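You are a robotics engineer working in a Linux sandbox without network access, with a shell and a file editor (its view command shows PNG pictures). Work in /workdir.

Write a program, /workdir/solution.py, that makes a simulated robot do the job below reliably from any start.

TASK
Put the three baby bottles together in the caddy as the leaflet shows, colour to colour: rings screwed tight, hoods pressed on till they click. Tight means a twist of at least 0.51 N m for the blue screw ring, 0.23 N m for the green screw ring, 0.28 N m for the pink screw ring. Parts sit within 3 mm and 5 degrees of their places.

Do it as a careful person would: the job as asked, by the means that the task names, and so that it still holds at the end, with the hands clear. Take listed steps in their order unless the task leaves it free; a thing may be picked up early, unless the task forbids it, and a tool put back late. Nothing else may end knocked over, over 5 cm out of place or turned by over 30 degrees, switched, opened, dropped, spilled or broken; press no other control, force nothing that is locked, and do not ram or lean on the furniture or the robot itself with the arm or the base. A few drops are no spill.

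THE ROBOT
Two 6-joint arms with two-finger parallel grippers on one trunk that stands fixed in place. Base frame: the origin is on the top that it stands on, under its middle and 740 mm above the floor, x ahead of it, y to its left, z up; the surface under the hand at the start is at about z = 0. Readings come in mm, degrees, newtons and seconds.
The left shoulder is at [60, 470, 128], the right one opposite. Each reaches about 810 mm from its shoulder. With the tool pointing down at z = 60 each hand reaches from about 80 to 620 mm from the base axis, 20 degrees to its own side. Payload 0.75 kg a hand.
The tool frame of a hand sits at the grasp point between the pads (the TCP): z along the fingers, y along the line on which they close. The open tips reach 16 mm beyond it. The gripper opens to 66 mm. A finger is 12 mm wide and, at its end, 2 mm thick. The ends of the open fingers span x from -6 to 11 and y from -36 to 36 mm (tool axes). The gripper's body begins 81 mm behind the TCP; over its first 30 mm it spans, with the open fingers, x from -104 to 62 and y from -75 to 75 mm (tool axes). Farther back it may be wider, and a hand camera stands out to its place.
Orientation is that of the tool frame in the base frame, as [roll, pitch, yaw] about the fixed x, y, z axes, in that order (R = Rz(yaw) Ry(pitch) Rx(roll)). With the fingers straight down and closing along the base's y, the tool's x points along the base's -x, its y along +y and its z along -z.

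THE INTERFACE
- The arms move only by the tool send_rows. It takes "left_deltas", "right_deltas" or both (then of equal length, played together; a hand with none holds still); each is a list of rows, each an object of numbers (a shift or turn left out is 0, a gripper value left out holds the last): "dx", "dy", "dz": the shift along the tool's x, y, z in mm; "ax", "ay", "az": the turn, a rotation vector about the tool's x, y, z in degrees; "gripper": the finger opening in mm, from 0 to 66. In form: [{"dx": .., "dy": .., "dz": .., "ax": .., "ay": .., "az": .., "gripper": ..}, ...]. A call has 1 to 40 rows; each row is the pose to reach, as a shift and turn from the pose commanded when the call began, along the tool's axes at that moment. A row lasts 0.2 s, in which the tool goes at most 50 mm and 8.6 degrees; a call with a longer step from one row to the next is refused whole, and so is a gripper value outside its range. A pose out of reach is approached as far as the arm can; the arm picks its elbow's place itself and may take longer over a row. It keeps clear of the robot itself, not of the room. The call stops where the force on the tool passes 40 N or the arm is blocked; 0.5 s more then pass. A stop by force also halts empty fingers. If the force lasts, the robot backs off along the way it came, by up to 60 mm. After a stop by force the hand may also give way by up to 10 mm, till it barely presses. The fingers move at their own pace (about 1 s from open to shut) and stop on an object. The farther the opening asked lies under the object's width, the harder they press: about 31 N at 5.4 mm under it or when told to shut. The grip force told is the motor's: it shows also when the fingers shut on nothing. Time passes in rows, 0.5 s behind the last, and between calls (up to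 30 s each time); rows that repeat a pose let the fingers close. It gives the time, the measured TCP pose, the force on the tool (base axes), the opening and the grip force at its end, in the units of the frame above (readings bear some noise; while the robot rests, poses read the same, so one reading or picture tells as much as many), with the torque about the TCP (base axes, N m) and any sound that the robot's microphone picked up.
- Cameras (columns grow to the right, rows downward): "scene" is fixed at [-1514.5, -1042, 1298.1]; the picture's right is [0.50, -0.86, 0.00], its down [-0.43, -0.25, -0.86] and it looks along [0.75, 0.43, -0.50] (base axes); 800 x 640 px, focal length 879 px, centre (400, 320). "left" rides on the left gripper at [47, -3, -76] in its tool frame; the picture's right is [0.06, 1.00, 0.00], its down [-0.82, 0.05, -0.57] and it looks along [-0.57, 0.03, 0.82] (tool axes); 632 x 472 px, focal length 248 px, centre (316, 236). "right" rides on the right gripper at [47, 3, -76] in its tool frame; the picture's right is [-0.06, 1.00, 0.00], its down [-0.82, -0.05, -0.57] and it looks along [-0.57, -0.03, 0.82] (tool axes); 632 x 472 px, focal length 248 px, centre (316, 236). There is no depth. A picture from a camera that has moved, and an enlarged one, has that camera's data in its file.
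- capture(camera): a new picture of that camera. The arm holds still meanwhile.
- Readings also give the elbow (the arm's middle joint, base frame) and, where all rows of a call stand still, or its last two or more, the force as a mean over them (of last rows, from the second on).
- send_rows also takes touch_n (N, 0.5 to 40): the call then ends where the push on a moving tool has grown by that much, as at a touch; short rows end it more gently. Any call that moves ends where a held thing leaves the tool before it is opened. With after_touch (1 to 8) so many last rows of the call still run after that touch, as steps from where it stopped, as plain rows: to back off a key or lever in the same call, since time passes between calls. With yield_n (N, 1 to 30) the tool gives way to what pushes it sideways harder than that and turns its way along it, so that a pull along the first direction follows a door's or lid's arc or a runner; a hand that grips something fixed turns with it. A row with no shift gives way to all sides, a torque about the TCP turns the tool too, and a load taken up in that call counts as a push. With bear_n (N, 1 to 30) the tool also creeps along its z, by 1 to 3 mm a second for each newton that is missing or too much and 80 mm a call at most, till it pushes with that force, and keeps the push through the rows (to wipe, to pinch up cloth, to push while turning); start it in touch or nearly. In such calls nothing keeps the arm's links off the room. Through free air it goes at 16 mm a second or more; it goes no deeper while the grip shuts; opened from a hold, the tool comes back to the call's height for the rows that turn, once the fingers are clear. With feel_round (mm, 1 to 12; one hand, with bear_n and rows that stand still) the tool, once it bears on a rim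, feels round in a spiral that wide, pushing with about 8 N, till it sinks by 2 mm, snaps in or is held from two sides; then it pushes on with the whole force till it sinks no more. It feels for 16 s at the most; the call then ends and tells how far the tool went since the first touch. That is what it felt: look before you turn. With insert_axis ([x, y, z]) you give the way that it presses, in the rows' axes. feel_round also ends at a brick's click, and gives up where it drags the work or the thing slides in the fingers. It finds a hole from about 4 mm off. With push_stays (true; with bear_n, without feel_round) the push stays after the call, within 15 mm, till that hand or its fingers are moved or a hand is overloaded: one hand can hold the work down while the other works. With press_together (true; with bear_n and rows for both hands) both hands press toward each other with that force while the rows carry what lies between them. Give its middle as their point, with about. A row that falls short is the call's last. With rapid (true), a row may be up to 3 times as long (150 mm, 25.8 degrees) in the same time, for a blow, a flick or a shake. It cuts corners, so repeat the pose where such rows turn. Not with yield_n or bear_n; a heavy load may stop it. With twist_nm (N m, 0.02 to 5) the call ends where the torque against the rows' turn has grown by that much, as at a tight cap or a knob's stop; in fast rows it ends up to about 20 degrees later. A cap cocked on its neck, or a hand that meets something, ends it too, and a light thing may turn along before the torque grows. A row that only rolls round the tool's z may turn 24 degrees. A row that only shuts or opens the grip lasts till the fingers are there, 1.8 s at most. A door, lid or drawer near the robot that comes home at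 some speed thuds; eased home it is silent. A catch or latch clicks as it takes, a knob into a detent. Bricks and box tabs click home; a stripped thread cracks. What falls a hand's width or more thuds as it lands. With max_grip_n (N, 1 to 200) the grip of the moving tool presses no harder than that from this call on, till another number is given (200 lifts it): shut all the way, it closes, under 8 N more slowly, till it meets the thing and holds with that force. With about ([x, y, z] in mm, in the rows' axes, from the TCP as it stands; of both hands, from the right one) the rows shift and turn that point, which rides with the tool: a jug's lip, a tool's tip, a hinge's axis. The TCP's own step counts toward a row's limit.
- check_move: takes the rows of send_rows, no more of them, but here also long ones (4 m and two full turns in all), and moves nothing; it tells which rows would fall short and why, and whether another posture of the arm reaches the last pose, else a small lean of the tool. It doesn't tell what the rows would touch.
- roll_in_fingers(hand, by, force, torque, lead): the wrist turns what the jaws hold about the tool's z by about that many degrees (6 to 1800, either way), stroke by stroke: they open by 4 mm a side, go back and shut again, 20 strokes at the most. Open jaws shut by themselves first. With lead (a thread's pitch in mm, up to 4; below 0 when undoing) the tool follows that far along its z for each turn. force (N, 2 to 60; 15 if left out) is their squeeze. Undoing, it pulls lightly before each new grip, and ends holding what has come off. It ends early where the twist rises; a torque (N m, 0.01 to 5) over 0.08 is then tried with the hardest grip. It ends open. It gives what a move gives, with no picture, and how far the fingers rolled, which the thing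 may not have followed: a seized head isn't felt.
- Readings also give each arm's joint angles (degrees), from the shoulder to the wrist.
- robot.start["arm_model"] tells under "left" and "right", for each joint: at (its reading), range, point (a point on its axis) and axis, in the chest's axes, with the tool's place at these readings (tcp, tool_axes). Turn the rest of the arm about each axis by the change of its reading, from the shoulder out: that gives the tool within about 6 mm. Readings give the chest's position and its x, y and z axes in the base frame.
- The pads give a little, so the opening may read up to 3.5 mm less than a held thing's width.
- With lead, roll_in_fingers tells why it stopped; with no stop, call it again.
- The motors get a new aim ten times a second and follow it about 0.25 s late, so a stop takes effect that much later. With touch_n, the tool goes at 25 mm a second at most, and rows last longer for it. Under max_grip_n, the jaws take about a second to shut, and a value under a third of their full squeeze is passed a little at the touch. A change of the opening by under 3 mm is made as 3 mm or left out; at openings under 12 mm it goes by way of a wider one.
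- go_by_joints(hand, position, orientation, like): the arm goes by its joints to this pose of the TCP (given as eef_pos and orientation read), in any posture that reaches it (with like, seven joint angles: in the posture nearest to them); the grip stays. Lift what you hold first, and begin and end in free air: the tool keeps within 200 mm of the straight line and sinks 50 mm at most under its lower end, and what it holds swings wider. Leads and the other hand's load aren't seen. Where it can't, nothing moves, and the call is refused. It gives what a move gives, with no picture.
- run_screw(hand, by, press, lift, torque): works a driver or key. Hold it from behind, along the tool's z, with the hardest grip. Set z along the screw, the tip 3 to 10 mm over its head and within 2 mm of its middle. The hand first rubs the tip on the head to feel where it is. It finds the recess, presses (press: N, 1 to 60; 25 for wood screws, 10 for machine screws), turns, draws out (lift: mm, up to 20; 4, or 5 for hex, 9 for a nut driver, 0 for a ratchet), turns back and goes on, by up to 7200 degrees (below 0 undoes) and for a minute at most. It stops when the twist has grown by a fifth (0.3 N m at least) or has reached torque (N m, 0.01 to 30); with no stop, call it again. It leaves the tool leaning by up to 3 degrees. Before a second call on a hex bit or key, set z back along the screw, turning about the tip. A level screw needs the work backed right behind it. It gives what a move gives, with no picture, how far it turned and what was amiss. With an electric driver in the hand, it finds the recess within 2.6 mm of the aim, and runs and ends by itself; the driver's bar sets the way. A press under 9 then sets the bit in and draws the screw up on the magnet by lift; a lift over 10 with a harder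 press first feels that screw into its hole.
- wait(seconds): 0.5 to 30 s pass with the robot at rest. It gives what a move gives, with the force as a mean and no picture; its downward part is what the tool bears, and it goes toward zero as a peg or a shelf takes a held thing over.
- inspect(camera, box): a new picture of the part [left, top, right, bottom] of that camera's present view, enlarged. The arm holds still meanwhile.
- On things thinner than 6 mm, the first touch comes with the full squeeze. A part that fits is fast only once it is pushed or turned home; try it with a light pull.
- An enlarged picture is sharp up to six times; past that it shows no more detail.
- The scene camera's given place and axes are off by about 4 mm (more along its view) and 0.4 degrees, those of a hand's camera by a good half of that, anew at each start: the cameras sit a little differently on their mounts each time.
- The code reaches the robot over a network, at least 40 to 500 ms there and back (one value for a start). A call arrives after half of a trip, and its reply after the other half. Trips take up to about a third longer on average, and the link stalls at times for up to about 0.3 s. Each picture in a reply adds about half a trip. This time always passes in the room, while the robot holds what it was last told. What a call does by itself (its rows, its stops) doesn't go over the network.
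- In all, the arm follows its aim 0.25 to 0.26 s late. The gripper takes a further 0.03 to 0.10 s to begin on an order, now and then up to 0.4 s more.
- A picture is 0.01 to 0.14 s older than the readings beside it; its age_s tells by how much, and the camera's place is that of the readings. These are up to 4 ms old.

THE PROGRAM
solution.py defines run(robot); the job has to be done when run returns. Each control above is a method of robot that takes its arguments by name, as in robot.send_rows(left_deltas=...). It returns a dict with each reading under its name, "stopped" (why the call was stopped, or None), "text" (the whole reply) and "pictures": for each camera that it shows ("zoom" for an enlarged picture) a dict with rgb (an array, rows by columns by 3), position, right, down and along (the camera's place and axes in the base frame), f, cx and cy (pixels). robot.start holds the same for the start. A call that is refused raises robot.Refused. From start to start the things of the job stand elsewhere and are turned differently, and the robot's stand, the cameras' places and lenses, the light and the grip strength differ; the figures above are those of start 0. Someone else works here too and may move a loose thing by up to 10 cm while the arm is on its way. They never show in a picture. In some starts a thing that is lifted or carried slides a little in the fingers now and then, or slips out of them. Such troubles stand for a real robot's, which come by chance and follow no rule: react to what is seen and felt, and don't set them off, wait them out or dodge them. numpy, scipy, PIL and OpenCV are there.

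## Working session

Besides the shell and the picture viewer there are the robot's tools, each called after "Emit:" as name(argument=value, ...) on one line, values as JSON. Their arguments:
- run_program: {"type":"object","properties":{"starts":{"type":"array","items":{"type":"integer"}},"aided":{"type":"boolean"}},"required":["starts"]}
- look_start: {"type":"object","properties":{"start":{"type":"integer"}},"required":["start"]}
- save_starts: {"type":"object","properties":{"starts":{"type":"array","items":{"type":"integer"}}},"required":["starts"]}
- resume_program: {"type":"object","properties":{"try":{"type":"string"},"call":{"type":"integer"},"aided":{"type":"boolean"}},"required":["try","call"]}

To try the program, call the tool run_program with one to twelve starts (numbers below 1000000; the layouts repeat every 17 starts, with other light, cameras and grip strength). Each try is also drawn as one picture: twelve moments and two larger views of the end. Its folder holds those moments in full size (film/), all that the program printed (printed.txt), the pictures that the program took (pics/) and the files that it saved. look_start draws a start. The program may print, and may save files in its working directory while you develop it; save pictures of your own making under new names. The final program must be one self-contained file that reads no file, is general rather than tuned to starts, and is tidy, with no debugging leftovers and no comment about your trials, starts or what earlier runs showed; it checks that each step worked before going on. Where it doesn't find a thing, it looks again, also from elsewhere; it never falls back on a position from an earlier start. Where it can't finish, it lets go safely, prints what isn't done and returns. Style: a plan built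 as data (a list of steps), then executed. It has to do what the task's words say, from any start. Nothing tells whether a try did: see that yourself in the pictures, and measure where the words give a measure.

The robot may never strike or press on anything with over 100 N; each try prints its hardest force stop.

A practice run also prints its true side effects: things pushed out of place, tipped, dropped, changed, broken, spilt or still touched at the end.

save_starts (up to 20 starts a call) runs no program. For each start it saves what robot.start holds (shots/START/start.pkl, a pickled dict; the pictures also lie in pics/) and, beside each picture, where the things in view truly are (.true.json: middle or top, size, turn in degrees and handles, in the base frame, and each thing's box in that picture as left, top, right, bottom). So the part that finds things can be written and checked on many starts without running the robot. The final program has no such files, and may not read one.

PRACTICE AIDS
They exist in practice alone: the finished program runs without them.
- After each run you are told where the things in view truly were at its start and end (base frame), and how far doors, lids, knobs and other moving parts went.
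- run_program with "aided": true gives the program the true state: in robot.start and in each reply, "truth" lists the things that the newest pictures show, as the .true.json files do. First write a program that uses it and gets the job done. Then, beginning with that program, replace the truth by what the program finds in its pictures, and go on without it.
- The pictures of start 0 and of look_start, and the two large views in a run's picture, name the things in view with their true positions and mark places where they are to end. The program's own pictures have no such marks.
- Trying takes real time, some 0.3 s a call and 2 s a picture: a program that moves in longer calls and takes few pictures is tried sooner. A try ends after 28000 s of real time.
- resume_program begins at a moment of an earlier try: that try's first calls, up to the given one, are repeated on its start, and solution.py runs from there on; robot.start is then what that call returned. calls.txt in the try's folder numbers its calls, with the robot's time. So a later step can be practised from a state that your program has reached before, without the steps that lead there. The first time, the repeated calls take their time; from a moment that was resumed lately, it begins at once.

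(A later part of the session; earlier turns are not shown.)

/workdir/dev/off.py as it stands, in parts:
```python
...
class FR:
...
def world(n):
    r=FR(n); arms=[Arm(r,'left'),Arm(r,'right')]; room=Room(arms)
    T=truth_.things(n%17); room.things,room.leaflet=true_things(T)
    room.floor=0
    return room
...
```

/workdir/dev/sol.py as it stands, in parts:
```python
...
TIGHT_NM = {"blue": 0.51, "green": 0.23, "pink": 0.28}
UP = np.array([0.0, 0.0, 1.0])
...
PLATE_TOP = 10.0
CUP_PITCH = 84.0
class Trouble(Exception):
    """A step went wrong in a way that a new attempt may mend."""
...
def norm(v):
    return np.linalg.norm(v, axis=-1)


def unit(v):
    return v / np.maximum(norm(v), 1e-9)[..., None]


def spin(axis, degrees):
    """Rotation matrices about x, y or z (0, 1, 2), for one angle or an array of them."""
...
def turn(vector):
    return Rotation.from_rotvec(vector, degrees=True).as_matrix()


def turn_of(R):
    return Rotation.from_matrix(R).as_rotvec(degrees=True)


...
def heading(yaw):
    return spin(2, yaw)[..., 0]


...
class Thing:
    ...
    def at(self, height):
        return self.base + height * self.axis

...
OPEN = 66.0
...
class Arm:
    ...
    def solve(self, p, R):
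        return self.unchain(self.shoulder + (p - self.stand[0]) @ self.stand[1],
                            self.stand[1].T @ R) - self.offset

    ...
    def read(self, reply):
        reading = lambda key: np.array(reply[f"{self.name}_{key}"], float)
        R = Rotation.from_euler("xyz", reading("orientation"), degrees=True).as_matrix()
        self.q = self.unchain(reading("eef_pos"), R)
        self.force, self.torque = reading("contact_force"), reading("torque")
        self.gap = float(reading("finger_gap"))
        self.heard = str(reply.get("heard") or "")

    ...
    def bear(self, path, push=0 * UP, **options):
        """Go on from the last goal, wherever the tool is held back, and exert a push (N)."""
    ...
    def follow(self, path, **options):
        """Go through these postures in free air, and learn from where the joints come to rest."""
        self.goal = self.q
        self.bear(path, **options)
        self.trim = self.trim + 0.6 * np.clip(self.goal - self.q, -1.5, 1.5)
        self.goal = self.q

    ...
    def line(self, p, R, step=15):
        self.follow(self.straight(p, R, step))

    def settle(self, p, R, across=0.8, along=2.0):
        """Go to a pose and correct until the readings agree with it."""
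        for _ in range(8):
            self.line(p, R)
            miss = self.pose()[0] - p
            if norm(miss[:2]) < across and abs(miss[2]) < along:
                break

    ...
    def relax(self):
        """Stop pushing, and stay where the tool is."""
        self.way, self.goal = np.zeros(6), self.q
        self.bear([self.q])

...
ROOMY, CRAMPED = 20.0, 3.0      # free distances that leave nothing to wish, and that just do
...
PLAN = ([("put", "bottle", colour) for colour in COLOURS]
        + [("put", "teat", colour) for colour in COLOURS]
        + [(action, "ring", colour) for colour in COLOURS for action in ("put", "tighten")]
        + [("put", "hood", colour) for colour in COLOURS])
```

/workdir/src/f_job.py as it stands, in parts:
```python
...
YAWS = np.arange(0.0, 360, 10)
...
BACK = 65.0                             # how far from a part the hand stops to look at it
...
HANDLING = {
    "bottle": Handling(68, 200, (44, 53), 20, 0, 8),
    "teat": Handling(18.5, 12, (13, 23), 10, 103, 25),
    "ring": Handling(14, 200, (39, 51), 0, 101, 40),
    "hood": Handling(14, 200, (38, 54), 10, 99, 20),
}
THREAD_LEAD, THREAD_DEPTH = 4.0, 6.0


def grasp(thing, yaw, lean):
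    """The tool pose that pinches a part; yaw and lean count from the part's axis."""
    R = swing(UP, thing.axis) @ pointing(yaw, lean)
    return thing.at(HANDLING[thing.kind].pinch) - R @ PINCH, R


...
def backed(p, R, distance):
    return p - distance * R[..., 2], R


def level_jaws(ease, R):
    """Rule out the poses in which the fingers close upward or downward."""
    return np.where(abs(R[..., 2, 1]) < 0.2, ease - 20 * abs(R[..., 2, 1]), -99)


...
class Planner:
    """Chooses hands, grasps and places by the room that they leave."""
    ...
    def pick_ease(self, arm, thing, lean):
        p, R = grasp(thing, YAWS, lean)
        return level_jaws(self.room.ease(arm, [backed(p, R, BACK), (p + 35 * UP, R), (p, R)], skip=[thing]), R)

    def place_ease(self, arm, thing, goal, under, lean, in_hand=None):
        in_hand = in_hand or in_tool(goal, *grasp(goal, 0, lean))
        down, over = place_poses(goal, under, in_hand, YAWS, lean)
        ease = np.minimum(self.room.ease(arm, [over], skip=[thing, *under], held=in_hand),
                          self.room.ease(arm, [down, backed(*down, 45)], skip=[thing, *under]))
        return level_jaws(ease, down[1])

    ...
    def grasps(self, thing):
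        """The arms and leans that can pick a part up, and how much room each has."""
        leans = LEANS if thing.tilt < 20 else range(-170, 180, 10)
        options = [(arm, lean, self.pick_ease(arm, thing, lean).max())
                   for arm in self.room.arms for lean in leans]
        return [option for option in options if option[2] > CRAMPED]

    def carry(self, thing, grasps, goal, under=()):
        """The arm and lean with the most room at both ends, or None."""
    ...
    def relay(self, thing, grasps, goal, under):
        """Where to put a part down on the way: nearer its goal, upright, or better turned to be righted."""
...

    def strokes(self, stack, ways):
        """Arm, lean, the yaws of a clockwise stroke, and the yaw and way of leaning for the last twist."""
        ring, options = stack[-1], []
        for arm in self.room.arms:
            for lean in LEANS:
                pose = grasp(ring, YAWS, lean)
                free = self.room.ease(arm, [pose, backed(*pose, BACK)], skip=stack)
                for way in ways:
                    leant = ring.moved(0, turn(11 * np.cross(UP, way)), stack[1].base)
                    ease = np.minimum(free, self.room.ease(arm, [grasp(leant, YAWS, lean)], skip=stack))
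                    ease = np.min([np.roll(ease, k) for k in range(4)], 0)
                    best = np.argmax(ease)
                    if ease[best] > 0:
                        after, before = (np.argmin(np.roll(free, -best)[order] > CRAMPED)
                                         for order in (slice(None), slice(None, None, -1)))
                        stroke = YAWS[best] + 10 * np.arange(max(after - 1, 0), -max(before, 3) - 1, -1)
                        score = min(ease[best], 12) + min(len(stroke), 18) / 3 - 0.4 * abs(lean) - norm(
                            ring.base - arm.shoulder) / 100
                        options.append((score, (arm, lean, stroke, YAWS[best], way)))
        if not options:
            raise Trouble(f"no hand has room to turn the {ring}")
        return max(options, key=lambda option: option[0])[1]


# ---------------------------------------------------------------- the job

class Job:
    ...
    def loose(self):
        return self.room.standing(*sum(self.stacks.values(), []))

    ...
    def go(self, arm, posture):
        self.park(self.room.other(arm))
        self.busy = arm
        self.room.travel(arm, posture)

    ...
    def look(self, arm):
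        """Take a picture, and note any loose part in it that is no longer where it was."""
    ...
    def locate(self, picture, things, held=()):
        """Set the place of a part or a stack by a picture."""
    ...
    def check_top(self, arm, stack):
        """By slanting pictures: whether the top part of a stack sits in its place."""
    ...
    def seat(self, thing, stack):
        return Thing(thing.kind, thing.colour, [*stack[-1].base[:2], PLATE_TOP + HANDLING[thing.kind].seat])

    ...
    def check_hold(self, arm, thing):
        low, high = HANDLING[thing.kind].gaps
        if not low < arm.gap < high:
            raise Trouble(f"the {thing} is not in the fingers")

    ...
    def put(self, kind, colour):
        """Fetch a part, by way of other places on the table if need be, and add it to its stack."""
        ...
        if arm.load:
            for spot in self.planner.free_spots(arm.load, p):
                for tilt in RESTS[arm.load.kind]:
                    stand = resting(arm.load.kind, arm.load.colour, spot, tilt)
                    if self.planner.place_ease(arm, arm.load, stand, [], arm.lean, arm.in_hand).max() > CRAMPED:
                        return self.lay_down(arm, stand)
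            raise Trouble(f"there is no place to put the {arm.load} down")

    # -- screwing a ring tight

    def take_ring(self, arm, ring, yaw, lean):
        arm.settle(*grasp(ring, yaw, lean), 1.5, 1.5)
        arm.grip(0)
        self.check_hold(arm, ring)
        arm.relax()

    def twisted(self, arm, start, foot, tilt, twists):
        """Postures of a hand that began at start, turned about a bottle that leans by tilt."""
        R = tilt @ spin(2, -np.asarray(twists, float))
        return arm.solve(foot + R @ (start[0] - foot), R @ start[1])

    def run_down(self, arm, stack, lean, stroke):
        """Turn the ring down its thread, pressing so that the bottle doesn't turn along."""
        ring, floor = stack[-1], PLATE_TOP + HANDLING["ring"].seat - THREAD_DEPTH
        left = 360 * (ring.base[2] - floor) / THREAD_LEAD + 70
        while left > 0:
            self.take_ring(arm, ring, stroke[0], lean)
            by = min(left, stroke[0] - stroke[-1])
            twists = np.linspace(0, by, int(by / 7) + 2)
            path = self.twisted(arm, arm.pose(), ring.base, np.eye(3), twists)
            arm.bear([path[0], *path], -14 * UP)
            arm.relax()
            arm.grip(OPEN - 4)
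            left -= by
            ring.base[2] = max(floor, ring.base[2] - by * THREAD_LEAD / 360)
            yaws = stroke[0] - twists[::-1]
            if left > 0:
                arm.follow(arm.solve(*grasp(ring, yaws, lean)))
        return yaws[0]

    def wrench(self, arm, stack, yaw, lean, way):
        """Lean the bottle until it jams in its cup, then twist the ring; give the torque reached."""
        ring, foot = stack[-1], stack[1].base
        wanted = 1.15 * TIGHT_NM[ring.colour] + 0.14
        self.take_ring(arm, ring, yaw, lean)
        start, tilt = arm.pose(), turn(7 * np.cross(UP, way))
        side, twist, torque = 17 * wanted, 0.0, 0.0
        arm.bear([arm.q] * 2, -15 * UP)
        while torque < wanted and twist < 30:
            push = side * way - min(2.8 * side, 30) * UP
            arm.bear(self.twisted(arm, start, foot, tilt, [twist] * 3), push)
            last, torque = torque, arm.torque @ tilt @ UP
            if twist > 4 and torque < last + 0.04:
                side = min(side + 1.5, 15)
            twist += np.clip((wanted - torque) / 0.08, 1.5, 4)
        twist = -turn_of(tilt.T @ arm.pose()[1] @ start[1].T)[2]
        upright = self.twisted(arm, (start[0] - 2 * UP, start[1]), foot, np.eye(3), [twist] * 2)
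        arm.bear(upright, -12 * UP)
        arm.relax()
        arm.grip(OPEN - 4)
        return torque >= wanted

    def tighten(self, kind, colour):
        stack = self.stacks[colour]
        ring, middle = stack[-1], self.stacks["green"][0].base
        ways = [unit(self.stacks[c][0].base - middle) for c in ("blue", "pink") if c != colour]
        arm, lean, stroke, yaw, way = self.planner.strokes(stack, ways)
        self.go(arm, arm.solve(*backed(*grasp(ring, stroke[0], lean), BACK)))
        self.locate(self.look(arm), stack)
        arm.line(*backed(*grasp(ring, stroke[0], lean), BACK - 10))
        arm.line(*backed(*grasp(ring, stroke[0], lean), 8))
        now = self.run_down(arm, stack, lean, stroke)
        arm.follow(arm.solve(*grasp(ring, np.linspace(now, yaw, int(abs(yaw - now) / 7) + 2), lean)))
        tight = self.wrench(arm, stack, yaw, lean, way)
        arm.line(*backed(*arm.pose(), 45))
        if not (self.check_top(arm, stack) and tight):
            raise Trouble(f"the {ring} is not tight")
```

```bash
cd /workdir; cat dev/x3.py; echo ------; cat dev/h1.py; echo ------; cat dev/spy.py; echo ------; cat res.py; echo -----; cat build.py; echo ----; cat dev/stop.py; echo; cat t6.py; cat runs/039*/printed.txt | tail -80
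```

```text
def wrench(self, arm, stack, yaw, lean, way):
    ring, foot = stack[-1], stack[1].base; g=self.robot; now=yaw
    across=np.degrees(np.arctan2(way[1],way[0]))+90
    for yaw,tl,P,F in [(across+8,11,24,8),(across+8,15,24,8),(across+8,19,24,8),(across+8,15,24,0),(across+8,19,15,4),(across+98,15,24,8),(across+53,15,24,8)]:
        print('--- yaw',yaw,'tilt',tl,'P',P,'F',F)
        arm.follow(arm.solve(*grasp(ring, np.linspace(now, yaw, int(abs(yaw - now) / 7) + 2), lean))); now=yaw
        self.take_ring(arm, ring, yaw, lean)
        start=arm.pose(); ax=np.cross(UP,way); push=F*way-P*UP
        arm.bear([arm.q]*2,-15*UP)
        tilt=turn(tl*ax)
        def pose(tw,tl=tl):
            R=turn(min(tl,11)*ax); p=ring.at(14); at=foot+R@(p-foot)+2.5*UP*(tl>0); T=turn(tl*ax)@spin(2,-tw)
            return arm.solve(at+T@(start[0]-p),T@start[1])
        out=[]
        def rec():
            a,b,c=g.find('blue ring'),g.find('blue baby'),g.find('caddy')
            out.append(f"{arm.torque@-arm.pose()[1][:,2]:.2f}/{(a['yaw']-b['yaw'])%360:.0f}/{b['yaw']:.0f}/{norm(arm.force):.0f}"); return b,c
        for tw in range(0,22,3):
            arm.bear([pose(tw)]*2,push); b,c=rec()
            if tw==0: b0=b['yaw']; print('  tilt',b['tilt'],'gap',arm.gap,'hand tilt',angle_between(-arm.pose()[1][:,2],UP).round(1))
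            if abs(b['yaw']-b0)>3 or arm.torque@-arm.pose()[1][:,2]>1.0: break
        print('  ',' '.join(out),c['centre'],c['tilt'],'gap',arm.gap); out=[]
        arm.bear([pose(tw-7),pose(tw-14),pose(tw-16)],push); rec()
        arm.bear([pose(tw-16,5),pose(tw-16,0)],-12*UP); arm.relax(); arm.grip(OPEN-4); b,c=rec(); print('  ',out,b['tilt'],b['centre'])
    raise Trouble('r done')
Job.wrench=wrench
WHO=()
------
import base64,copy,time,traceback
STATE=None
def tname(t): return {'bottle':f'{t.colour} baby bottle','teat':'teat','ring':f'{t.colour} screw ring','hood':f'{t.colour} hood','cup':'caddy'}[t.kind]
def brief(t): return f"{t['centre']} yaw {t['yaw']} tilt {t['tilt']}"
def trace(g,job):
    def tr(t):
        try: return brief(g.find(tname(t),t.base))
        except Exception: return '?'
    def wrap(cls,name,show):
        f=getattr(cls,name)
        def w(s,*a,**k):
            r=f(s,*a,**k); x=show(s,r,*a,**k)
            if x: print(f'  [{g.n}]',x)
            return r
        setattr(cls,name,w)
    def shot(s,r,things,*a,**k):
        who=sys._getframe(2).f_code.co_name
        if who=='<genexpr>': who='see_load'
        if not job.stacks or who in('sightings','notice','<listcomp>') or who=='look' and r.support>=.45: return
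        T=lambda t:(t.kind,t.colour,t.base,t.axis,t.dent); a=list(a); others=a[0] if a else ()
        FITS.append(dict(n=g.n,who=who,hand=s.arm.name,q=s.q,gap=s.gap,things=[T(t) for t in things],others=[T(t) for t in others],a=a[1:],k=k,got=[T(t) for t in r.things],sup=r.support,truth=g.truth))
        return f'fit {things[-1].kind} {who} sup {r.support:.2f} seen {r.seen:.2f} d {(r.thing.middle-things[0].middle).round(1)} -> {r.things[-1].middle.round(1)} tilt {r.thing.tilt:.1f} | {tr(r.things[-1])}'
    wrap(Picture,'fit',shot)
    wrap(Job,'notice',lambda s,r,p,t,o:f'notice {t} {not t.lost} {t.middle.round(1)} axis {t.axis.round(2)} | {tr(t)}')
    wrap(Job,'pick',lambda s,r,arm,t,lean:f'picked {t} {arm.name} lean {lean} gap {arm.gap} | {tr(t)}')
    wrap(Job,'let_go',lambda s,r,arm,goal:f'placed {goal} at {goal.middle.round(1)} | {tr(goal)}')
    wrap(Planner,'relay',lambda s,r,t,*a:f'relay {t} tilt {t.tilt:.0f} to {r[0].middle.round()} tilt {r[0].tilt:.0f} by {r[1][0].name} {r[1][1]}')
    wrap(Planner,'strokes',lambda s,r,st,w:f'strokes {r[0].name} lean {r[1]} {r[2][0]}..{r[2][-1]} wedge {r[3]}')
    def bear(s,r,path,push=0*UP,**k):
        who=sys._getframe(2).f_code.co_name
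        if who in WHO:
            t=min((st[1] for st in job.stacks.values()),key=lambda t:norm(t.base-s.pose()[0]))
            try: a,b,c=g.find(t.colour+' ring'),g.find(t.colour+' baby'),g.find('caddy')
            except Exception: return f'{who} push {push.round()} T {s.torque} F {s.force}'
            return f"{who} push {push.round()} T {s.torque} lag6 {(s.q-s.aim)[5]*.245:.2f} F {s.force} z {s.pose()[0][2]:.1f} ringz {a['centre'][2]} rel {(a['yaw']-b['yaw'])%360:.0f} byaw {b['yaw']} tilt {b['tilt']} cad {c['centre'][:2]} {c['yaw']} {s.heard}"
        if who=='set_down': return f'down {len(path)} at {(s.pose()[0]+s.pose()[1]@s.in_hand.base).round(1)} F {s.force}'
        if who=='click': return f'press {push[2]} F {s.force} z {s.pose()[0][2]:.1f} {s.heard}'
    wrap(Arm,'bear',bear)
    wrap(Arm,'relax',lambda s,r:s.load and f'relax miss {(s.pose()[0]+s.pose()[1]@s.in_hand.base).round(1)} F {s.force}')
    wrap(Arm,'read',lambda s,r,reply:(reply.get('heard') or reply.get('stopped')) and f"HEARD {reply.get('heard')} STOP {reply.get('stopped')}")
import sys
def flat(job):
    T=job.room.things; ix=lambda t:T.index(t)
    return dict(things=[(t.kind,t.colour,t.base,t.axis) for t in T],stacks={c:[ix(t) for t in s] for c,s in job.stacks.items()},leaflet=job.room.leaflet,
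        arms=[{k:v for k,v in a.__dict__.items() if k not in('robot','load','in_hand')} for a in job.arms])
def unflat(job,S):
    T=job.room.things=[Thing(*t) for t in S['things']]; job.stacks={c:[T[i] for i in s] for c,s in S['stacks'].items()}; job.room.leaflet=S['leaflet']; job.room.floor=0
    for a,d in zip(job.arms,S['arms']): a.__dict__.update(d)
def run(robot):
  g=Spy(robot); t0=time.time(); states={}
  try:
    if STATE:
        first,g.n,S=pickle.loads(base64.b64decode(STATE)); init=Arm.__init__
        Arm.__init__=lambda s,r,n:s.__dict__.update(robot=r,load=None,in_hand=None,trim=np.zeros(6),drag=np.zeros(6))
    else: first=0
    job=Job(g); trace(g,job)
    if STATE: unflat(job,S)
    else: job.look_around(); print('survey',len(job.room.things),[a.offset.round(1) for a in job.arms])
    for k,(action,kind,colour) in list(enumerate(PLAN))[first:LAST]:
        states[k]=(g.n,0,copy.deepcopy(flat(job))); pickle.dump(states,open('states.pkl','wb'))
        print(f'== {k} {action} {kind} {colour} n={g.n} real {time.time()-t0:.0f}')
        for attempt in range(3):
            try: getattr(job,action)(kind,colour); break
            except Trouble as e:
                print('TROUBLE',g.n,e)
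                if attempt==2 or STOP and STOP in str(e): raise
                job.recover()
    for a in job.arms: job.park(a)
  except Trouble as e: print('TROUBLE',e); traceback.print_exc(file=sys.stdout)
  finally: g.save(); pickle.dump(FITS,open('fits.pkl','wb')); print('calls',g.n,'real',round(time.time()-t0))
LAST=99
STOP=None
FITS=[]
WHO=('wrench','run_down')
------
import pickle
np.set_printoptions(precision=2,suppress=True,linewidth=170)
class Spy:
    def __init__(s,r):
        s._r=r; s.start=dict(r.start); s.Refused=r.Refused; s.log=[]; s.truth=r.start.get('truth'); s.n=0; s.pics=[]
    def __getattr__(s,name):
        def f(**k):
            r=getattr(s._r,name)(**k); s.n+=1; s.truth=r.get('truth',s.truth); s.last=r
            pics={c:{a:b for a,b in p.items() if a!='rgb'} for c,p in r.get('pictures',{}).items()}
            s.log.append(dict(n=s.n,name=name,args=k,pics=pics,reply={a:b for a,b in r.items() if a!='pictures'}))
            return r
        return f
    def save(s): pickle.dump(s.log,open('log.pkl','wb'))
    def find(s,name,near=(0,0)):
        return min([t for t in s.truth if all(w in t['name'] for w in name.split())],key=lambda t:norm(np.array(t['centre'][:2])-near[:2]))
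------
import sys,pickle,base64,os
# res.py run step [last] [harness]
run,k=sys.argv[1],int(sys.argv[2]); last=int(sys.argv[3]) if len(sys.argv)>3 else 99
n,_,S=pickle.load(open(f'/workdir/runs/{run}/states.pkl','rb'))[k]
open('/tmp/state.py','w').write(f'STATE={base64.b64encode(pickle.dumps((k,n,S)))!r}\nLAST={last}\n')
os.system('cd /workdir; python3 build.py dev/spy.py dev/h1.py /tmp/state.py '+' '.join(sys.argv[4:])); print('resume at call',n)
-----
import sys,glob
# usage: build.py [extra.py ...]  -> solution.py (src/[a-y]_*.py + extras) and dev/sol.py (for offline import)
src=''.join(open(f).read() for f in sorted(glob.glob('/workdir/src/[a-y]_*.py')))
src=src.rstrip('\n')+'\n'
open('/workdir/dev/sol.py','w').write(src)
if '-n' not in sys.argv: open('/workdir/solution.py','w').write(src+''.join('\n\n'+open(f).read() for f in sys.argv[1:]))
----
STOP='r'

== 7 tighten ring blue n=245 real 0
  [245] strokes left lean 0 110.0..-220.0 wedge 90.0
  [249] fit ring locate sup 0.65 seen 1.00 d [-1.4 -1.3 -0.2] -> [341.3  54.7 118.8] tilt 0.1 | [339.0, 59.0, 119.0] yaw 126.0 tilt 0
--- yaw 3.512096312907019 tilt 11 P 24 F 8
  tilt 11 gap 42.6 hand tilt 11.6
   -0.03/264/-30/38 0.07/261/-30/37 0.20/260/-31/40 0.31/258/-32/32 0.42/257/-33/35 0.54/255/-34/36 [332.0, -26.0, 17.0] 0 gap 42.6
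   ['-0.25/262/-34/26', '-0.00/264/-34/3'] 0 [339.0, 58.0, 63.0]
--- yaw 3.512096312907019 tilt 15 P 24 F 8
  tilt 13 gap 41.9 hand tilt 15.0
   -0.19/262/-34/39 0.11/260/-34/31 0.29/259/-35/32 0.45/256/-35/27 0.62/254/-35/29 0.83/253/-36/34 0.88/252/-37/34 0.95/251/-39/26 [333.0, -27.0, 17.0] 0 gap 41.9
   ['-0.14/263/-39/28', '0.01/264/-40/3'] 0 [339.0, 57.0, 63.0]
--- yaw 3.512096312907019 tilt 19 P 24 F 8
TROUBLE 311 the left hand cannot reach there
TROUBLE the left hand cannot reach there
Traceback (most recent call last):
  File "solution.py", line 1593, in run
    try: getattr(job,action)(kind,colour); break
         ~~~~~~~~~~~~~~~~~~~^^^^^^^^^^^^^
  File "solution.py", line 1500, in tighten
    tight = self.wrench(arm, stack, yaw, lean, way)
  File "solution.py", line 1632, in wrench
    arm.bear([pose(tw)]*2,push); b,c=rec()
    ~~~~~~~~^^^^^^^^^^^^^^^^^^^
  File "solution.py", line 1542, in w
    r=f(s,*a,**k); x=show(s,r,*a,**k)
  File "solution.py", line 369, in bear
    raise Trouble(f"the {self.name} hand cannot reach there")
<run_path>.Trouble: the left hand cannot reach there
calls 311 real 253cat: t6.py: No such file or directory
```

```bash
cd /workdir; ls . dev shots runs | head -150; cat dev/t6.py
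```

```text
.:
build.py
dev
mont.py
pics
res.py
runs
shots
solution.py
src
start0
truth.py

dev:
a1.py
ba.py
base0.py
base1.py
base2.py
base3.py
crop.py
e1.py
e2.py
e3.py
e4.py
e5.py
feas.py
fr.py
geo.py
h1.py
kin.py
lg.py
mk.py
off.py
pnp.py
prof.py
sol.py
spy.py
stop.py
t1.py
t10.py
t11.py
t2.py
t3.py
t4.py
t5.py
t6.py
t9.py
truth_.py
views.py
vis0.py
x1.py
x2.py
x3.py

runs:
002_start1
003_start14
004_start14
005_start2
006_start14
006_start2
007_start14
007_start3
008_start14
009_start2
010_start2
011_start14
011_start3
012_start14
013_start14
014_start14
015_start14
016_start14
017_start14
018_start14
019_start14
020_start14
021_start14
022_start14
023_start14
024_start14
025_start12
025_start4
026_start18
026_start23
026_start25
026_start28
026_start32
026_start33
028_start14
029_start14
030_start14
031_start14
032_start14
033_start14
034_start14
035_start14
036_start14
037_start14
038_start14
039_start14

shots:
0
1
10
11
12
13
14
15
16
18
2
23
25
28
3
32
33
34
35
36
37
38
39
4
40
41
42
43
44
45
46
47
5
6
7
8
9
import sys,time; sys.path.insert(0,'/workdir/dev')
from off import *
for n in range(17):
    room=world(n); job=Job(FR(n)); job.room=room; job.arms=room.arms
    job.stacks={t.colour:[t] for t in room.things if t.kind=='cup'}; out=[]; t0=time.time()
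    for kind in('bottle','teat','ring','hood'):
        for colour in COLOURS:
            stack=job.stacks[colour]; used=[t for parts in job.stacks.values() for t in parts]
            thing=min([t for t in room.things if t.kind==kind and t.colour in(colour,'cream') and t not in used],key=lambda t:norm(t.base-stack[0].base),default=None)
            if thing is None: out.append('-'); continue
            goal=Thing(kind,thing.colour,[*stack[-1].base[:2],10+HANDLING[kind].seat]); s=''
            c=job.choose_carry(thing,goal,stack)
            if not c:
                try:
                    stand,(a,l)=job.choose_relay(thing,goal,stack); s=f'[{a.name[0]}{l} {job.pick_ease(a,thing,l).max():.0f}]'; thing.put(stand); c=job.choose_carry(thing,goal,stack)
                except Trouble as e: s='FAIL'
            if c: a,l=c; s+=f'{a.name[0]}{l}:{job.pick_ease(a,thing,l).max():.0f}/{job.place_ease(a,thing,goal,stack,l).max():.0f}'
            out.append(s); thing.put(goal); stack.append(thing)
    print(n,round(time.time()-t0),' '.join(out),flush=True)
```

```bash
cd /workdir; cat dev/off.py; cat dev/t2.py; cat dev/lg.py; cat dev/fr.py; cat dev/crop.py
```

```text
from sol import *
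import pickle,truth_
np.set_printoptions(precision=1,suppress=True,linewidth=170)
class FR:
    def __init__(s,n): s.start=pickle.load(open(f'/workdir/shots/{n}/start.pkl','rb'))
def true_things(T):
    out=[];leaf=None
    for t in T:
        w=t['name'].split(); k=w[-1]; p=np.array([*t['centre'][:2],0.])
        if k in SECTIONS: out.append(Thing(k,w[0] if k!='teat' else 'cream',p))
        if k=='caddy': out+=[Thing('cup',c,p+heading(t['yaw'])*84*i+10*UP) for c,i in zip(COLOURS,(-1,0,1))]
        if k=='leaflet': n=heading(t['yaw']+90); leaf=(p-96.5*n,n)
    return out,leaf
def world(n):
    r=FR(n); arms=[Arm(r,'left'),Arm(r,'right')]; room=Room(arms)
    T=truth_.things(n%17); room.things,room.leaflet=true_things(T)
    room.floor=0
    return room
import json,glob
def loadpic(f):
    d=json.load(open(f[:-4]+'.json')); d['rgb']=cv2.imread(f)[...,::-1].copy(); return d
def run_pics(run):
    return [(f.split('_')[-1][:-4],f) for f in sorted(glob.glob(f'/workdir/runs/{run}/pics/*.png')) if 'scene' not in f and '/000_' not in f and 'zoom' not in f]
def run_truth(run):
    out={}
    for l in pickle.load(open(f'/workdir/runs/{run}/log.pkl','rb'))[:56]:
        for t in l['reply'].get('truth',[]): out.setdefault((t['name'],tuple(t['centre'][:2])),t)
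    return list(out.values())
SURV=['025_start4','025_start12']+[f'026_start{n}' for n in (32,33,25,23,18,28)]
def sheet(ims,cols,w,name='v'):
    ims=[cv2.resize(i,(w,w*i.shape[0]//i.shape[1]),interpolation=cv2.INTER_AREA if w<i.shape[1] else cv2.INTER_CUBIC) for i in ims]; h=max(i.shape[0] for i in ims)
    out=np.zeros((h*-(-len(ims)//cols),w*cols,3),np.uint8)
    for k,i in enumerate(ims): out[k//cols*h:k//cols*h+i.shape[0],k%cols*w:k%cols*w+w]=i
    cv2.imwrite(f'/workdir/pics/{name}.png',out[...,::-1])
def survey_pics(run):
    n=int(run.split('start')[1]); r=FR(n); arms={h:Arm(r,h) for h in('left','right')}
    P=[Picture(arms[h],loadpic(f)) for h,f in run_pics(run)[:16]]
    for a in arms.values():
        learn_colours(a,[p for p in P if p.arm is a])
    for p in P: p.classify()
    return arms,P
def show_maps(p):
    m=dict(p.maps,hidden=p.hidden,cream=0*p.hidden); C=dict(pink=(255,60,160),blue=(40,100,255),green=(40,220,40),cream=(200,200,0),wood=(60,35,10),hidden=(0,60,60))
    return np.clip(sum(m[k][...,None]*np.array(c) for k,c in C.items()),0,255).astype(np.uint8)
def draw(p,things,im=None,scale=1,col=(255,255,0)):
    im=cv2.resize(p.rgb.astype(np.uint8),None,fx=scale,fy=scale,interpolation=cv2.INTER_CUBIC) if im is None else im
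    for t in things:
        if (t.middle-p.eye)@p.axes[:,2]<30: continue
        for u in p.project(t.outline(p.eye)[0])*scale:
            if 0<=u[0]<im.shape[1] and 0<=u[1]<im.shape[0]: im[int(u[1]),int(u[0])]=col
    return im
def calibrated(run):
    n=int(run.split('start')[1]); r=FR(n); arms={h:Arm(r,h) for h in('left','right')}
    cal,things,leaf=pickle.load(open(f'/tmp/cal_{run}.pkl','rb'))
    for h,a in arms.items(): a.offset,a.stand,a.mount,a.wood,a.vividness=cal[h]
    P=[Picture(arms[h],loadpic(f)) for h,f in run_pics(run)[:16]]
    for p in P: p.classify()
    room=Room(list(arms.values())); room.things=[t.copy() for t in things]; room.leaflet=leaf; room.floor=0
    return room,P

Thing.copy=lambda t:t.moved(0)
def restore(run,k):
    S=pickle.load(open(f'/workdir/runs/{run}/states.pkl','rb'))[k][2]; job=Job(FR(int(run.split('start')[1])) if False else FR(0))
    T=job.room.things=[Thing(*t) for t in S['things']]; job.stacks={c:[T[i] for i in s] for c,s in S['stacks'].items()}; job.room.leaflet=S['leaflet']; job.room.floor=0
    for a,d in zip(job.arms,S['arms']): a.__dict__.update(d)
    return job
def pic(job,run,i,gap=66):
    h,f=run_pics(run)[i]; a=job.arms[h=='right']; a.gap=gap; p=Picture(a,loadpic(f)); p.classify(); return p
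def moves(run,arms):
    """replay the log: yields (n, arm, q before, aims, q after, log entry)"""
    for l in pickle.load(open(f'/workdir/runs/{run}/log.pkl','rb')):
        if l['name']=='go_by_joints':
            a=arms[l['args']['hand']=='right']; a.aim=np.delete(l['args']['like'],2); a.read(l['reply'])
        if l['name']=='send_rows':
            h=[k.split('_')[0] for k in l['args'] if k.endswith('deltas')][0]; a=arms[h=='right']; q0=a.q; p0,R0=a.chain(a.aim)[:2]
            rows=np.array([[r[k] for k in('dx','dy','dz','ax','ay','az')] for r in l['args'][h+'_deltas']])
            aims=np.vstack([a.aim,a.unchain(p0+rows[:,:3]@R0.T,R0@turn(rows[:,3:]))]); a.aim=aims[-1]; a.read(l['reply'])
            yield l['n'],a,q0,aims,a.q,l
import sys,time; sys.path.insert(0,'/workdir/dev')
from off import *
np.set_printoptions(precision=2)
for run in (sys.argv[1:] or SURV):
    n=int(run.split('start')[1]); r=FR(n); arms={h:Arm(r,h) for h in('left','right')}
    P=[Picture(arms[h],loadpic(f)) for h,f in run_pics(run)[:16]]
    room=Room(list(arms.values())); t0=time.time(); survey(room,P)
    T,leaf=true_things(run_truth(run))
    E=np.array([min([(o.base-t.base)[:2] for o in room.things if (o.kind,o.colour)==(t.kind,t.colour)],key=norm,default=[999,999]) for t in T])
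    print(run,round(time.time()-t0),len(room.things),'mean',E.mean(0).round(1),'max',norm(E).max().round(1),T[norm(E).argmax()],'spread',norm(E-E.mean(0)).mean().round(1),'leaf',(room.leaflet[0]-leaf[0]).round(),angle_between(leaf[1],room.leaflet[1]).round())
    for a in room.arms: print('   ',a.offset,a.stand[0]-a.shoulder,a.mount[0]-a.drawn_mount[0])
    pickle.dump((dict((h,(a.offset,a.stand,a.mount,a.wood,a.vividness)) for h,a in arms.items()),room.things,room.leaflet),open(f'/tmp/cal_{run}.pkl','wb'))
import sys; sys.path.insert(0,'/workdir/dev')
from off import *
run=sys.argv[1]; lo,hi=int(sys.argv[2]),int(sys.argv[3]); name=sys.argv[4] if len(sys.argv)>4 else None
st=pickle.load(open(f'/workdir/runs/{run}/states.pkl','rb')); job=restore(run,min(st))
np.set_printoptions(precision=1)
for l in pickle.load(open(f'/workdir/runs/{run}/log.pkl','rb')):
    if not lo<=l['n']<=hi: continue
    h=[k.split('_')[0] for k in l['args'] if k.endswith('deltas')]
    if l['name']=='send_rows':
        a=job.arms[h[0]=='right']; a.read(l['reply']); rows=l['args'][h[0]+'_deltas']; p,R=a.pose()
        tt=[(t['centre'],t['tilt']) for t in l['reply'].get('truth',[]) if name and all(w in t['name'] for w in name.split())]
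        print(l['n'],h[0][0],len(rows),'p',p,'q',a.q,'F',a.force,'gap',a.gap,tt,l['reply']['stopped'] or '',a.heard)
    else: print(l['n'],l['name'],l['reply']['text'][:100] if l['name']=='check_move' else '')
import sys,pickle,numpy as np
sys.path.insert(0,'/workdir/dev')
from base2 import *
for run in sys.argv[1:]:
    L=pickle.load(open(run+'/log.pkl','rb'))
    for h in('left','right'):
        k=Kin(h); D=[l for l in L if l.get('h')==h and not l['reply']['stopped']]
        if len(D)<8: continue
        print(run,h,len(D))
        for j in range(6):
            X=[];y=[];V=[]
            for l in D:
                qs=np.array([l['qc0']]+list(l['qs'])); d=l['q'][j]-l['q0'][j]
                dd=np.diff(qs[:,j]); 
                if abs(d)<.3 or np.sign(dd[-1])!=np.sign(d): continue
                g=k.grav(l['q'])[j]; s=np.sign(d)
                X.append([1,g,-s,-s*abs(g),s*min(abs(dd[-1]),3)]); y.append(l['q'][j]-qs[-1,j])
            X=np.array(X);y=np.array(y)
            if len(y)<6: continue
            w=np.linalg.solve(X.T@X+np.diag([.01,1,.01,1,.01]),X.T@y); r=y-X@w
            print(j,len(y),np.array2string(w,precision=3),'g',X[:,1].min().round(1),X[:,1].max().round(1),'res',r.std().round(3),abs(r).max().round(2))
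import sys,cv2,numpy as np
# crop.py x0 y0 x1 y1 scale cols files...
x0,y0,x1,y1=map(int,sys.argv[1:5]); sc=float(sys.argv[5]); cols=int(sys.argv[6]); ims=[]
for f in sys.argv[7:]:
    im=cv2.imread(f); k=im.shape[1]/632
    im=cv2.resize(im[int(y0*k):int(y1*k),int(x0*k):int(x1*k)],(int((x1-x0)*sc),int((y1-y0)*sc)),interpolation=cv2.INTER_CUBIC)
    cv2.putText(im,'/'.join(f.split('/')[-2:])[-34:],(2,12),0,.4,(255,255,255),1); ims.append(im)
while len(ims)%cols: ims.append(0*ims[0])
cv2.imwrite('/workdir/pics/v.png',np.vstack([np.hstack(ims[i:i+cols]) for i in range(0,len(ims),cols)]))
```

```bash
cd /workdir; python3 - <<'EOF'
import re
f='src/f_job.py'; s=open(f).read()
s=s.replace('''THREAD_LEAD, THREAD_DEPTH = 4.0, 6.0
''','''THREAD_LEAD, THREAD_DEPTH = 4.0, 6.0
CUP_PLAY = 11.0                         # how far a bottle leans before it jams in its cup
''')
s=s.replace('''def level_jaws(''','''def wrenched(pose, ring, way, tilt, twist):
    """A pose on a ring, twisted clockwise and tilted toward way, the bottle following as it can."""
    grip, axis, leaning = ring.at(HANDLING["ring"].pinch), np.cross(UP, way), min(tilt, CUP_PLAY)
    to = grip + (grip[2] - PLATE_TOP) * (turn(leaning * axis) @ UP - UP) + 0.23 * leaning * UP
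    R = turn(tilt * axis) @ spin(2, -np.asarray(twist, float))
    return to + (R @ (pose[0] - grip)[..., None])[..., 0], R @ pose[1]


def jamming_tilt(ring):
    return CUP_PLAY + 8 * TIGHT_NM[ring.colour]


def level_jaws(''')
a=s.index('    def strokes('); b=s.index('# ---------------------------------------------------------------- the job')
s=s[:a]+'''    def strokes(self, stack, ways):
        """An arm, the yaws of a clockwise stroke, and a yaw and a way to tilt in for the last twist."""
        ring, options = stack[-1], []
        pose = grasp(ring, YAWS, 0)
        for arm in self.room.arms:
            free = self.room.ease(arm, [pose, backed(*pose, BACK)], skip=stack)
            for way in ways:
                tilted = wrenched(pose, ring, way, jamming_tilt(ring) + 1, 0)
                ease = np.minimum(free, self.room.ease(arm, [tilted], skip=stack))
                ease = np.min([np.roll(ease, k) for k in range(4)], 0)
                askew = abs(heading(YAWS - 10) @ way)       # the jaws should close along the way
                best = np.argmax(np.minimum(ease, 12) - 20 * askew - 99 * (ease < 0))
                if ease[best] > 0:
                    after, before = (np.argmin(np.roll(free, -best)[order] > CRAMPED)
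                                     for order in (slice(None), slice(None, None, -1)))
                    stroke = YAWS[best] + 10 * np.arange(max(after - 1, 0), -max(before, 3) - 1, -1)
                    score = (min(ease[best], 12) - 20 * askew[best] + min(len(stroke), 18) / 3
                             - norm(tilted[0][best] - arm.shoulder) / 50)
                    options.append((score, (arm, stroke, YAWS[best], way)))
        if not options:
            raise Trouble(f"no hand has room to turn the {ring}")
        return max(options, key=lambda option: option[0])[1]


'''+s[b:]
a=s.index('    # -- screwing a ring tight')
s=s[:a]+'''    # -- screwing a ring tight

    def take_ring(self, arm, ring, yaw):
        arm.settle(*grasp(ring, yaw, 0), 1.5, 1.5)
        arm.grip(0)
        self.check_hold(arm, ring)
        arm.relax()

    def run_down(self, arm, ring, stroke):
        """Turn the ring down its thread, pressing so that the bottle doesn't turn along."""
        floor = PLATE_TOP + HANDLING["ring"].seat - THREAD_DEPTH
        left = 360 * (ring.base[2] - floor) / THREAD_LEAD + 70
        while left > 0:
            self.take_ring(arm, ring, stroke[0])
            by = min(left, stroke[0] - stroke[-1])
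            twists = np.linspace(0, by, int(by / 7) + 2)
            path = arm.solve(*wrenched(arm.pose(), ring, UP, 0, twists))
            arm.bear([path[0], *path], -14 * UP)
            arm.relax()
            arm.grip(OPEN - 4)
            left -= by
            ring.base[2] = max(floor, ring.base[2] - by * THREAD_LEAD / 360)
            if left > 0:
                arm.follow(arm.solve(*grasp(ring, stroke[0] - twists[::-1], 0)))
        return stroke[0] - by

    def wrench(self, arm, ring, yaw, way):
        """Tilt the bottle until it jams in its cup, and twist the ring; tell whether it got tight."""
        wanted = 1.3 * TIGHT_NM[ring.colour] + 0.1
        self.take_ring(arm, ring, yaw)
        start, tilt, twist, torque = arm.pose(), jamming_tilt(ring), 0.0, 0.0
        held = lambda tilt, twist: arm.solve(*wrenched(start, ring, way, tilt, twist))
        with suppress(Trouble):
            arm.bear([arm.q] * 2, -15 * UP)
            while torque < wanted and twist < 30:
                arm.bear([held(tilt, twist)] * 2, 5 * way - 20 * UP)
                torque = -arm.torque @ arm.pose()[1][:, 2]
                twist += np.clip((wanted - torque) / 0.07, 1.5, 4)
        twist = turn_of(start[1].T @ arm.pose()[1])[2]
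        arm.bear([held(5, twist), held(0, twist), held(0, twist)], -12 * UP)
        arm.relax()
        arm.grip(OPEN - 4)
        return torque >= wanted

    def tighten(self, kind, colour):
        stack = self.stacks[colour]
        ring, middle = stack[-1], self.stacks["green"][0].base
        row = unit(self.stacks["pink"][0].base - middle)
        ways = [way for way in (row, -row) if way @ (ring.base - middle) < CUP_PITCH / 2]
        arm, stroke, yaw, way = self.planner.strokes(stack, ways)
        self.go(arm, arm.solve(*backed(*grasp(ring, stroke[0], 0), BACK)))
        self.locate(self.look(arm), stack)
        arm.line(*backed(*grasp(ring, stroke[0], 0), BACK - 10))
        arm.line(*backed(*grasp(ring, stroke[0], 0), 8))
        now = self.run_down(arm, ring, stroke)
        arm.follow(arm.solve(*grasp(ring, np.linspace(now, yaw, int(abs(yaw - now) / 7) + 2), 0)))
        tight = self.wrench(arm, ring, yaw, way)
        arm.line(*backed(*arm.pose(), 45))
        if not (self.check_top(arm, stack) and tight):
            raise Trouble(f"the {ring} is not tight")
'''
open(f,'w').write(s)
EOF
cat > dev/t6.py <<'EOF'
import sys,time; sys.path.insert(0,'/workdir/dev')
from off import *
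for n in (map(int,sys.argv[1:]) if sys.argv[1:] else range(17)):
    room=world(n); job=Job(FR(n)); job.room=room; job.arms=room.arms; P=job.planner=Planner(room)
    job.stacks={t.colour:[t] for t in room.things if t.kind=='cup'}; out=[]; t0=time.time()
    for action,kind,colour in PLAN:
        stack=job.stacks[colour]
        if action=='tighten':
            ring, middle = stack[-1], job.stacks["green"][0].base
            row = unit(job.stacks["pink"][0].base - middle)
            ways = [way for way in (row, -row) if way @ (ring.base - middle) < CUP_PITCH / 2]
            try:
                arm,stroke,yaw,way=P.strokes(stack,ways); t=wrenched(grasp(ring,yaw-10,0),ring,way,jamming_tilt(ring),0)
                out.append(f'<{arm.name[0]} {stroke[0]-stroke[-1]:.0f} sk{np.degrees(np.arcsin(abs(heading(yaw-10)@way))):.0f} e{room.ease(arm,[t],skip=stack):.0f} r{norm(t[0]-200*t[1][:,2]-arm.shoulder):.0f}>')
            except Trouble: out.append('<FAIL>')
            ring.base[2]-=6; continue
        thing=min([t for t in job.loose() if t.kind==kind and t.colour in(colour,'cream')],key=lambda t:norm(t.base-stack[0].base),default=None)
        if thing is None: out.append('-'); continue
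        goal=job.seat(thing,stack); s=''; G=P.grasps(thing)
        c=P.carry(thing,G,goal,stack)
        if not c:
            try:
                stand,(a,l)=P.relay(thing,G,goal,stack); s=f'[{a.name[0]}{l} {P.pick_ease(a,thing,l).max():.0f}]'; thing.put(stand); c=P.carry(thing,P.grasps(thing),goal,stack)
            except Trouble as e: s='FAIL'
        if c: a,l=c; s+=f'{a.name[0]}{l}:{P.pick_ease(a,thing,l).max():.0f}/{P.place_ease(a,thing,goal,stack,l).max():.0f}'
        out.append(s); thing.put(goal); stack.append(thing)
    print(n,round(time.time()-t0),job.stacks['green'][0].base[:2],' '.join(out),flush=True)
EOF
python3 build.py -n; python3 dev/t6.py
```

```text
0 2 [179.  64.] r30:20/20 r20:20/20 r20:20/20 l10:20/20 l10:20/20 l20:20/20 l0:18/20 <l 320 sk56 e13 r462> l-10:18/20 <l 330 sk56 e18 r414> l-20:18/20 <FAIL> l40:19/20 r20:18/19 r20:18/20
1 2 [ 410. -120.] r20:20/20 r20:20/20 r20:20/20 r10:20/20 l40:20/20 l20:20/20 r0:18/20 <r 320 sk62 e20 r527> l40:19/14 <r 330 sk62 e20 r485> l-30:18/20 <FAIL> r10:18/20 r10:18/20 r10:18/20
2 2 [329. -37.] r20:20/20 r20:20/20 r20:20/20 l10:20/20 l10:20/20 l30:20/20 l-10:18/20 <l 320 sk69 e20 r599> l-10:18/20 <r 320 sk61 e20 r495> r-20:17/20 <r 320 sk61 e20 r536> l10:18/20 r10:18/20 r10:18/20
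3 2 [273.  -8.] r20:20/20 r20:20/20 r20:20/20 l10:20/20 l10:20/20 l10:20/20 l-10:18/20 <r 330 sk49 e13 r545> l0:18/20 <r 330 sk59 e15 r523> l-10:18/20 <FAIL> r10:18/20 r10:18/20 r10:18/20
4 2 [331.  24.] r20:20/20 r20:20/20 r20:20/19 l20:20/20 l10:20/20 l10:20/20 l-20:18/20 <r 330 sk66 e20 r593> l0:18/20 <l 320 sk56 e19 r501> l0:18/20 <l 330 sk56 e18 r548> r10:18/20 r10:18/20 r30:18/6Traceback (most recent call last):
  File "/workdir/dev/t6.py", line 13, in <module>
    arm,stroke,yaw,way=P.strokes(stack,ways); t=wrenched(grasp(ring,yaw-10,0),ring,way,jamming_tilt(ring),0)
                       ~~~~~~~~~^^^^^^^^^^^^
  File "/workdir/dev/sol.py", line 1150, in strokes
    tilted = wrenched(pose, ring, way, jamming_tilt(ring) + 1, 0)
                                       ~~~~~~~~~~~~^^^^^^
  File "/workdir/dev/sol.py", line 1025, in jamming_tilt
    return CUP_PLAY + 8 * TIGHT_NM[ring.colour]
                          ~~~~~~~~^^^^^^^^^^^^^
KeyError: 'cream'
```

```bash
cd /workdir; sed -i 's/ease = np.minimum(free, self.room.ease(arm, \[tilted\], skip=stack))/ease = np.minimum(free, self.room.ease(arm, [tilted], gap=44, skip=stack))/' src/f_job.py
sed -i 's/room.ease(arm,\[t\],skip=stack)/room.ease(arm,[t],gap=44,skip=stack)/; s/if action==.tighten.:/if action=="tighten":\n            if stack[-1].kind!="ring": continue/' dev/t6.py
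python3 build.py -n; python3 dev/t6.py | sed 's/ [lr]-\?[0-9]*:[0-9]*\/[0-9]*//g'
```

```text
0 2 [179.  64.] <l 320 sk4 e7 r460> <l 330 sk4 e7 r413> <FAIL>
1 2 [ 410. -120.] <r 320 sk2 e7 r529> <r 330 sk2 e7 r484> <FAIL>
2 2 [329. -37.] <l 320 sk1 e8 r602> <r 320 sk1 e9 r495> <r 320 sk1 e7 r538>
3 2 [273.  -8.] <r 330 sk1 e8 r545> <r 330 sk1 e8 r527> <FAIL>
4 2 [331.  24.] <r 330 sk4 e7 r590> <l 320 sk4 e8 r498> <l 330 sk4 e7 r546>
5 2 [326.  41.] - <l 320 sk2 e9 r494> <r 320 sk2 e7 r596>
6 2 [195.  26.] <FAIL> <l 320 sk3 e8 r538> <l 330 sk3 e7 r514>
7 2 [ 318. -127.] [l10 20]r20:20/20 <r 320 sk2 e7 r480> <r 320 sk2 e9 r420> [l0 18]r40:19/20 <r 330 sk2 e7 r463>
8 2 [191. -36.] <FAIL> <r 320 sk1 e9 r535> <r 330 sk1 e7 r502>
9 2 [327. -43.] <FAIL> <r 320 sk3 e8 r487> <r 320 sk3 e7 r529>
10 2 [272. -91.] <r 320 sk4 e7 r483> <r 320 sk4 e8 r450> <r 320 sk4 e7 r473>
11 1 [323. -52.] - <r 320 sk5 e6 r525> <r 320 sk5 e15 r586> <FAIL>
12 2 [265. -31.] - <r 330 sk2 e7 r528> <r 330 sk2 e14 r512> <r 30 sk2 e7 r523>
13 2 [204.  47.] <FAIL> <l 320 sk1 e9 r534> <l 330 sk1 e7 r496>
14 2 [332. -25.] <l 330 sk4 e7 r593> <r 320 sk4 e8 r505> <r 330 sk4 e7 r548>
15 2 [ 362. -118.] <r 320 sk4 e7 r507> <r 320 sk4 e8 r507> <r 320 sk4 e7 r506>
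16 2 [ 307. -118.] <r 330 sk1 e8 r470> <r 330 sk1 e8 r433> <r 320 sk1 e7 r482>
```

```bash
cd /workdir; cat > dev/t12.py <<'EOF'
import sys,time; sys.path.insert(0,'/workdir/dev')
from off import *
np.set_printoptions(precision=0,suppress=True,linewidth=200)
for n,col in [(0,'pink'),(1,'pink'),(3,'pink'),(6,'blue'),(9,'blue'),(12,'pink')]:
    room=world(n); job=Job(FR(n)); job.room=room; job.arms=room.arms; P=job.planner=Planner(room)
    job.stacks={t.colour:[t] for t in room.things if t.kind=='cup'}
    for action,kind,colour in PLAN:
        stack=job.stacks[colour]
        if action=='tighten':
            if colour==col: break
            stack[-1].base[2]-=6; continue
        thing=min([t for t in job.loose() if t.kind==kind and t.colour in(colour,'cream')],key=lambda t:norm(t.base-stack[0].base),default=None)
        if thing is None: continue
        thing.put(job.seat(thing,stack)); stack.append(thing)
    ring=stack[-1]; way=unit(job.stacks['green'][0].base-stack[0].base); wy=np.degrees(np.arctan2(way[1],way[0]))
    print(n,col,ring.base,'way',round(wy))
    for arm in room.arms:
        for yaw in (wy+90,wy-90):
            Y=yaw+np.array([20,10,0,-10,-20.]); pose=grasp(ring,Y,0); t=wrenched(pose,ring,way,jamming_tilt(ring)+1,0)
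            print('  ',arm.name,round(yaw),'free',room.ease(arm,[pose,backed(*pose,BACK)],skip=stack),'tilted',room.ease(arm,[t],gap=44,skip=stack),arm.solve(*t)[2],arm.solve(*pose)[2])
EOF
python3 dev/t12.py
```

```text
0 pink [173. -20. 111.] way 86
   left 176 free [-99. -99. -99. -99. -99.] tilted [4. 5. 5. 5. 4.] [  74.   16.   88.    5.   63. -111.] [  77.   30.   64.    0.   85. -107.]
   left -4 free [-99. -99. -99. -99. -99.] tilted [4. 5. 7. 5. 4.] [74. 17. 87.  5. 63. 68.] [77. 31. 64. -0. 86. 73.]
   right 176 free [-99. -99. -99. -99. -99.] tilted [-99. -99. -99. -99. -99.] [ 78.  39.  50.  -2. 105. -99.] [  76.   22.   78.    0.   80. -100.]
   right -4 free [-99. -99. -99. -99. -99.] tilted [-99. -99. -99. -99. -99.] [ 77.  39.  50.  -2. 105.  81.] [76. 22. 77. -0. 80. 80.]
1 pink [422. -37. 111.] way -98
   left -8 free [-297. -297. -297. -297. -297.] tilted [-297. -297. -297. -297. -297.] [59. nan nan nan nan nan] [54. nan nan nan nan nan]
   left -188 free [-297. -297. -297. -297. -297.] tilted [-297. -297. -297. -297. -297.] [59. nan nan nan nan nan] [55. nan nan nan nan nan]
   right -8 free [-297. -297. -297. -297. -297.] tilted [4. 5. 7. 5. 4.] [46. 31. 64.  9. 74. 52.] [ 50.  52.  25.  -0. 103.  58.]
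   right -188 free [-297. -297. -297. -297. -297.] tilted [4. 5. 7. 5. 4.] [  46.   31.   65.    9.   73. -128.] [  50.   50.   28.    0.  101. -122.]
3 pink [357.  -9. 111.] way 179
   left 269 free [-297. -297. -297. -297. -297.] tilted [4. 5. 7. 5. 4.] [ 65.  38.  53. -13.  83. -25.] [ 58.  52.  24.   0. 103. -33.]
   left 89 free [-297. -297. -297. -297. -297.] tilted [-99.   5.   7.   5.   4.] [ 65.  36.  55. -13.  82. 155.] [ 58.  50.  30.  -0. 101. 147.]
   right 269 free [-297. -297. -297. -297. -297.] tilted [  4.   5.   7.   3. -99.] [ 64.  33.  62. -13.  80. 157.] [ 57.  43.  43.  -0.  95. 148.]
   right 89 free [-297. -297. -297. -297. -297.] tilted [4. 5. 7. 5. 4.] [ 64.  34.  60. -13.  81. -23.] [ 57.  44.  40.   0.  96. -32.]
6 blue [113.  45. 111.] way -13
   left 77 free [-99. -99. -99. -99. -99.] tilted [-99.   4.   8.   4.   3.] [ 73.  22.  80.  14.  87. 149.] [ 83.  15.  89.  -0.  77. 160.]
   left -103 free [-99. -99. -99. -99. -99.] tilted [3. 4. 8. 4. 3.] [ 74.  22.  79.  14.  87. -31.] [ 83.  16.  87.   0.  77. -20.]
   right 77 free [-99. -99. -99. -99. -99.] tilted [-99. -99.   0.   0.   1.] [75. 34. 60. 16. 87. -3.] [84. 35. 57. -0. 89.  7.]
   right -103 free [-99. -99. -99. -99. -99.] tilted [  1.   0. -99. -99. -99.] [ 75.  33.  62.  16.  86. 177.] [  84.   34.   59.    0.   88. -173.]
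9 blue [331.  41. 111.] way -93
   left -3 free [20. 20. 20. 20. 20.] tilted [-297. -297. -297. -297. -297.] [62. nan nan nan nan nan] [57. 32. 61. -0. 87. 54.]
   left -183 free [20. 20. 20. 20. 20.] tilted [-297. -297. -297.    0.    3.] [62. nan nan nan nan nan] [  58.   31.   63.    0.   86. -125.]
   right -3 free [-297. -297. -297. -297. -297.] tilted [3. 4. 8. 4. 3.] [58. 32. 63.  8. 71. 59.] [62. nan nan nan nan nan]
   right -183 free [-297. -297. -297. -297. -297.] tilted [3. 4. 8. 4. 3.] [  58.   32.   64.    8.   71. -120.] [62. nan nan nan nan nan]
12 pink [182. -19. 111.] way -8
   left 82 free [-99. -99. -99. -99. -99.] tilted [-99.   5.   7.   5.   4.] [ 69.  39.  51.  12.  97. 151.] [ 76.  30.  64.  -0.  85. 158.]
   left -98 free [-99. -99. -99. -99. -99.] tilted [4. 5. 7. 5. 4.] [ 69.  40.  49.  13.  98. -28.] [ 76.  31.  62.   0.  86. -22.]
   right 82 free [2. 2. 2. 3. 3.] tilted [4. 5. 7. 5. 4.] [ 66.  26.  72.  14.  86. -17.] [75. 23. 76.  0. 81. -7.]
   right -98 free [  3.   3. -99. -99.   2.] tilted [  4.   5.   7. -99. -99.] [ 66.  25.  73.  14.  85. 162.] [ 75.  22.  77.  -0.  80. 173.]
```

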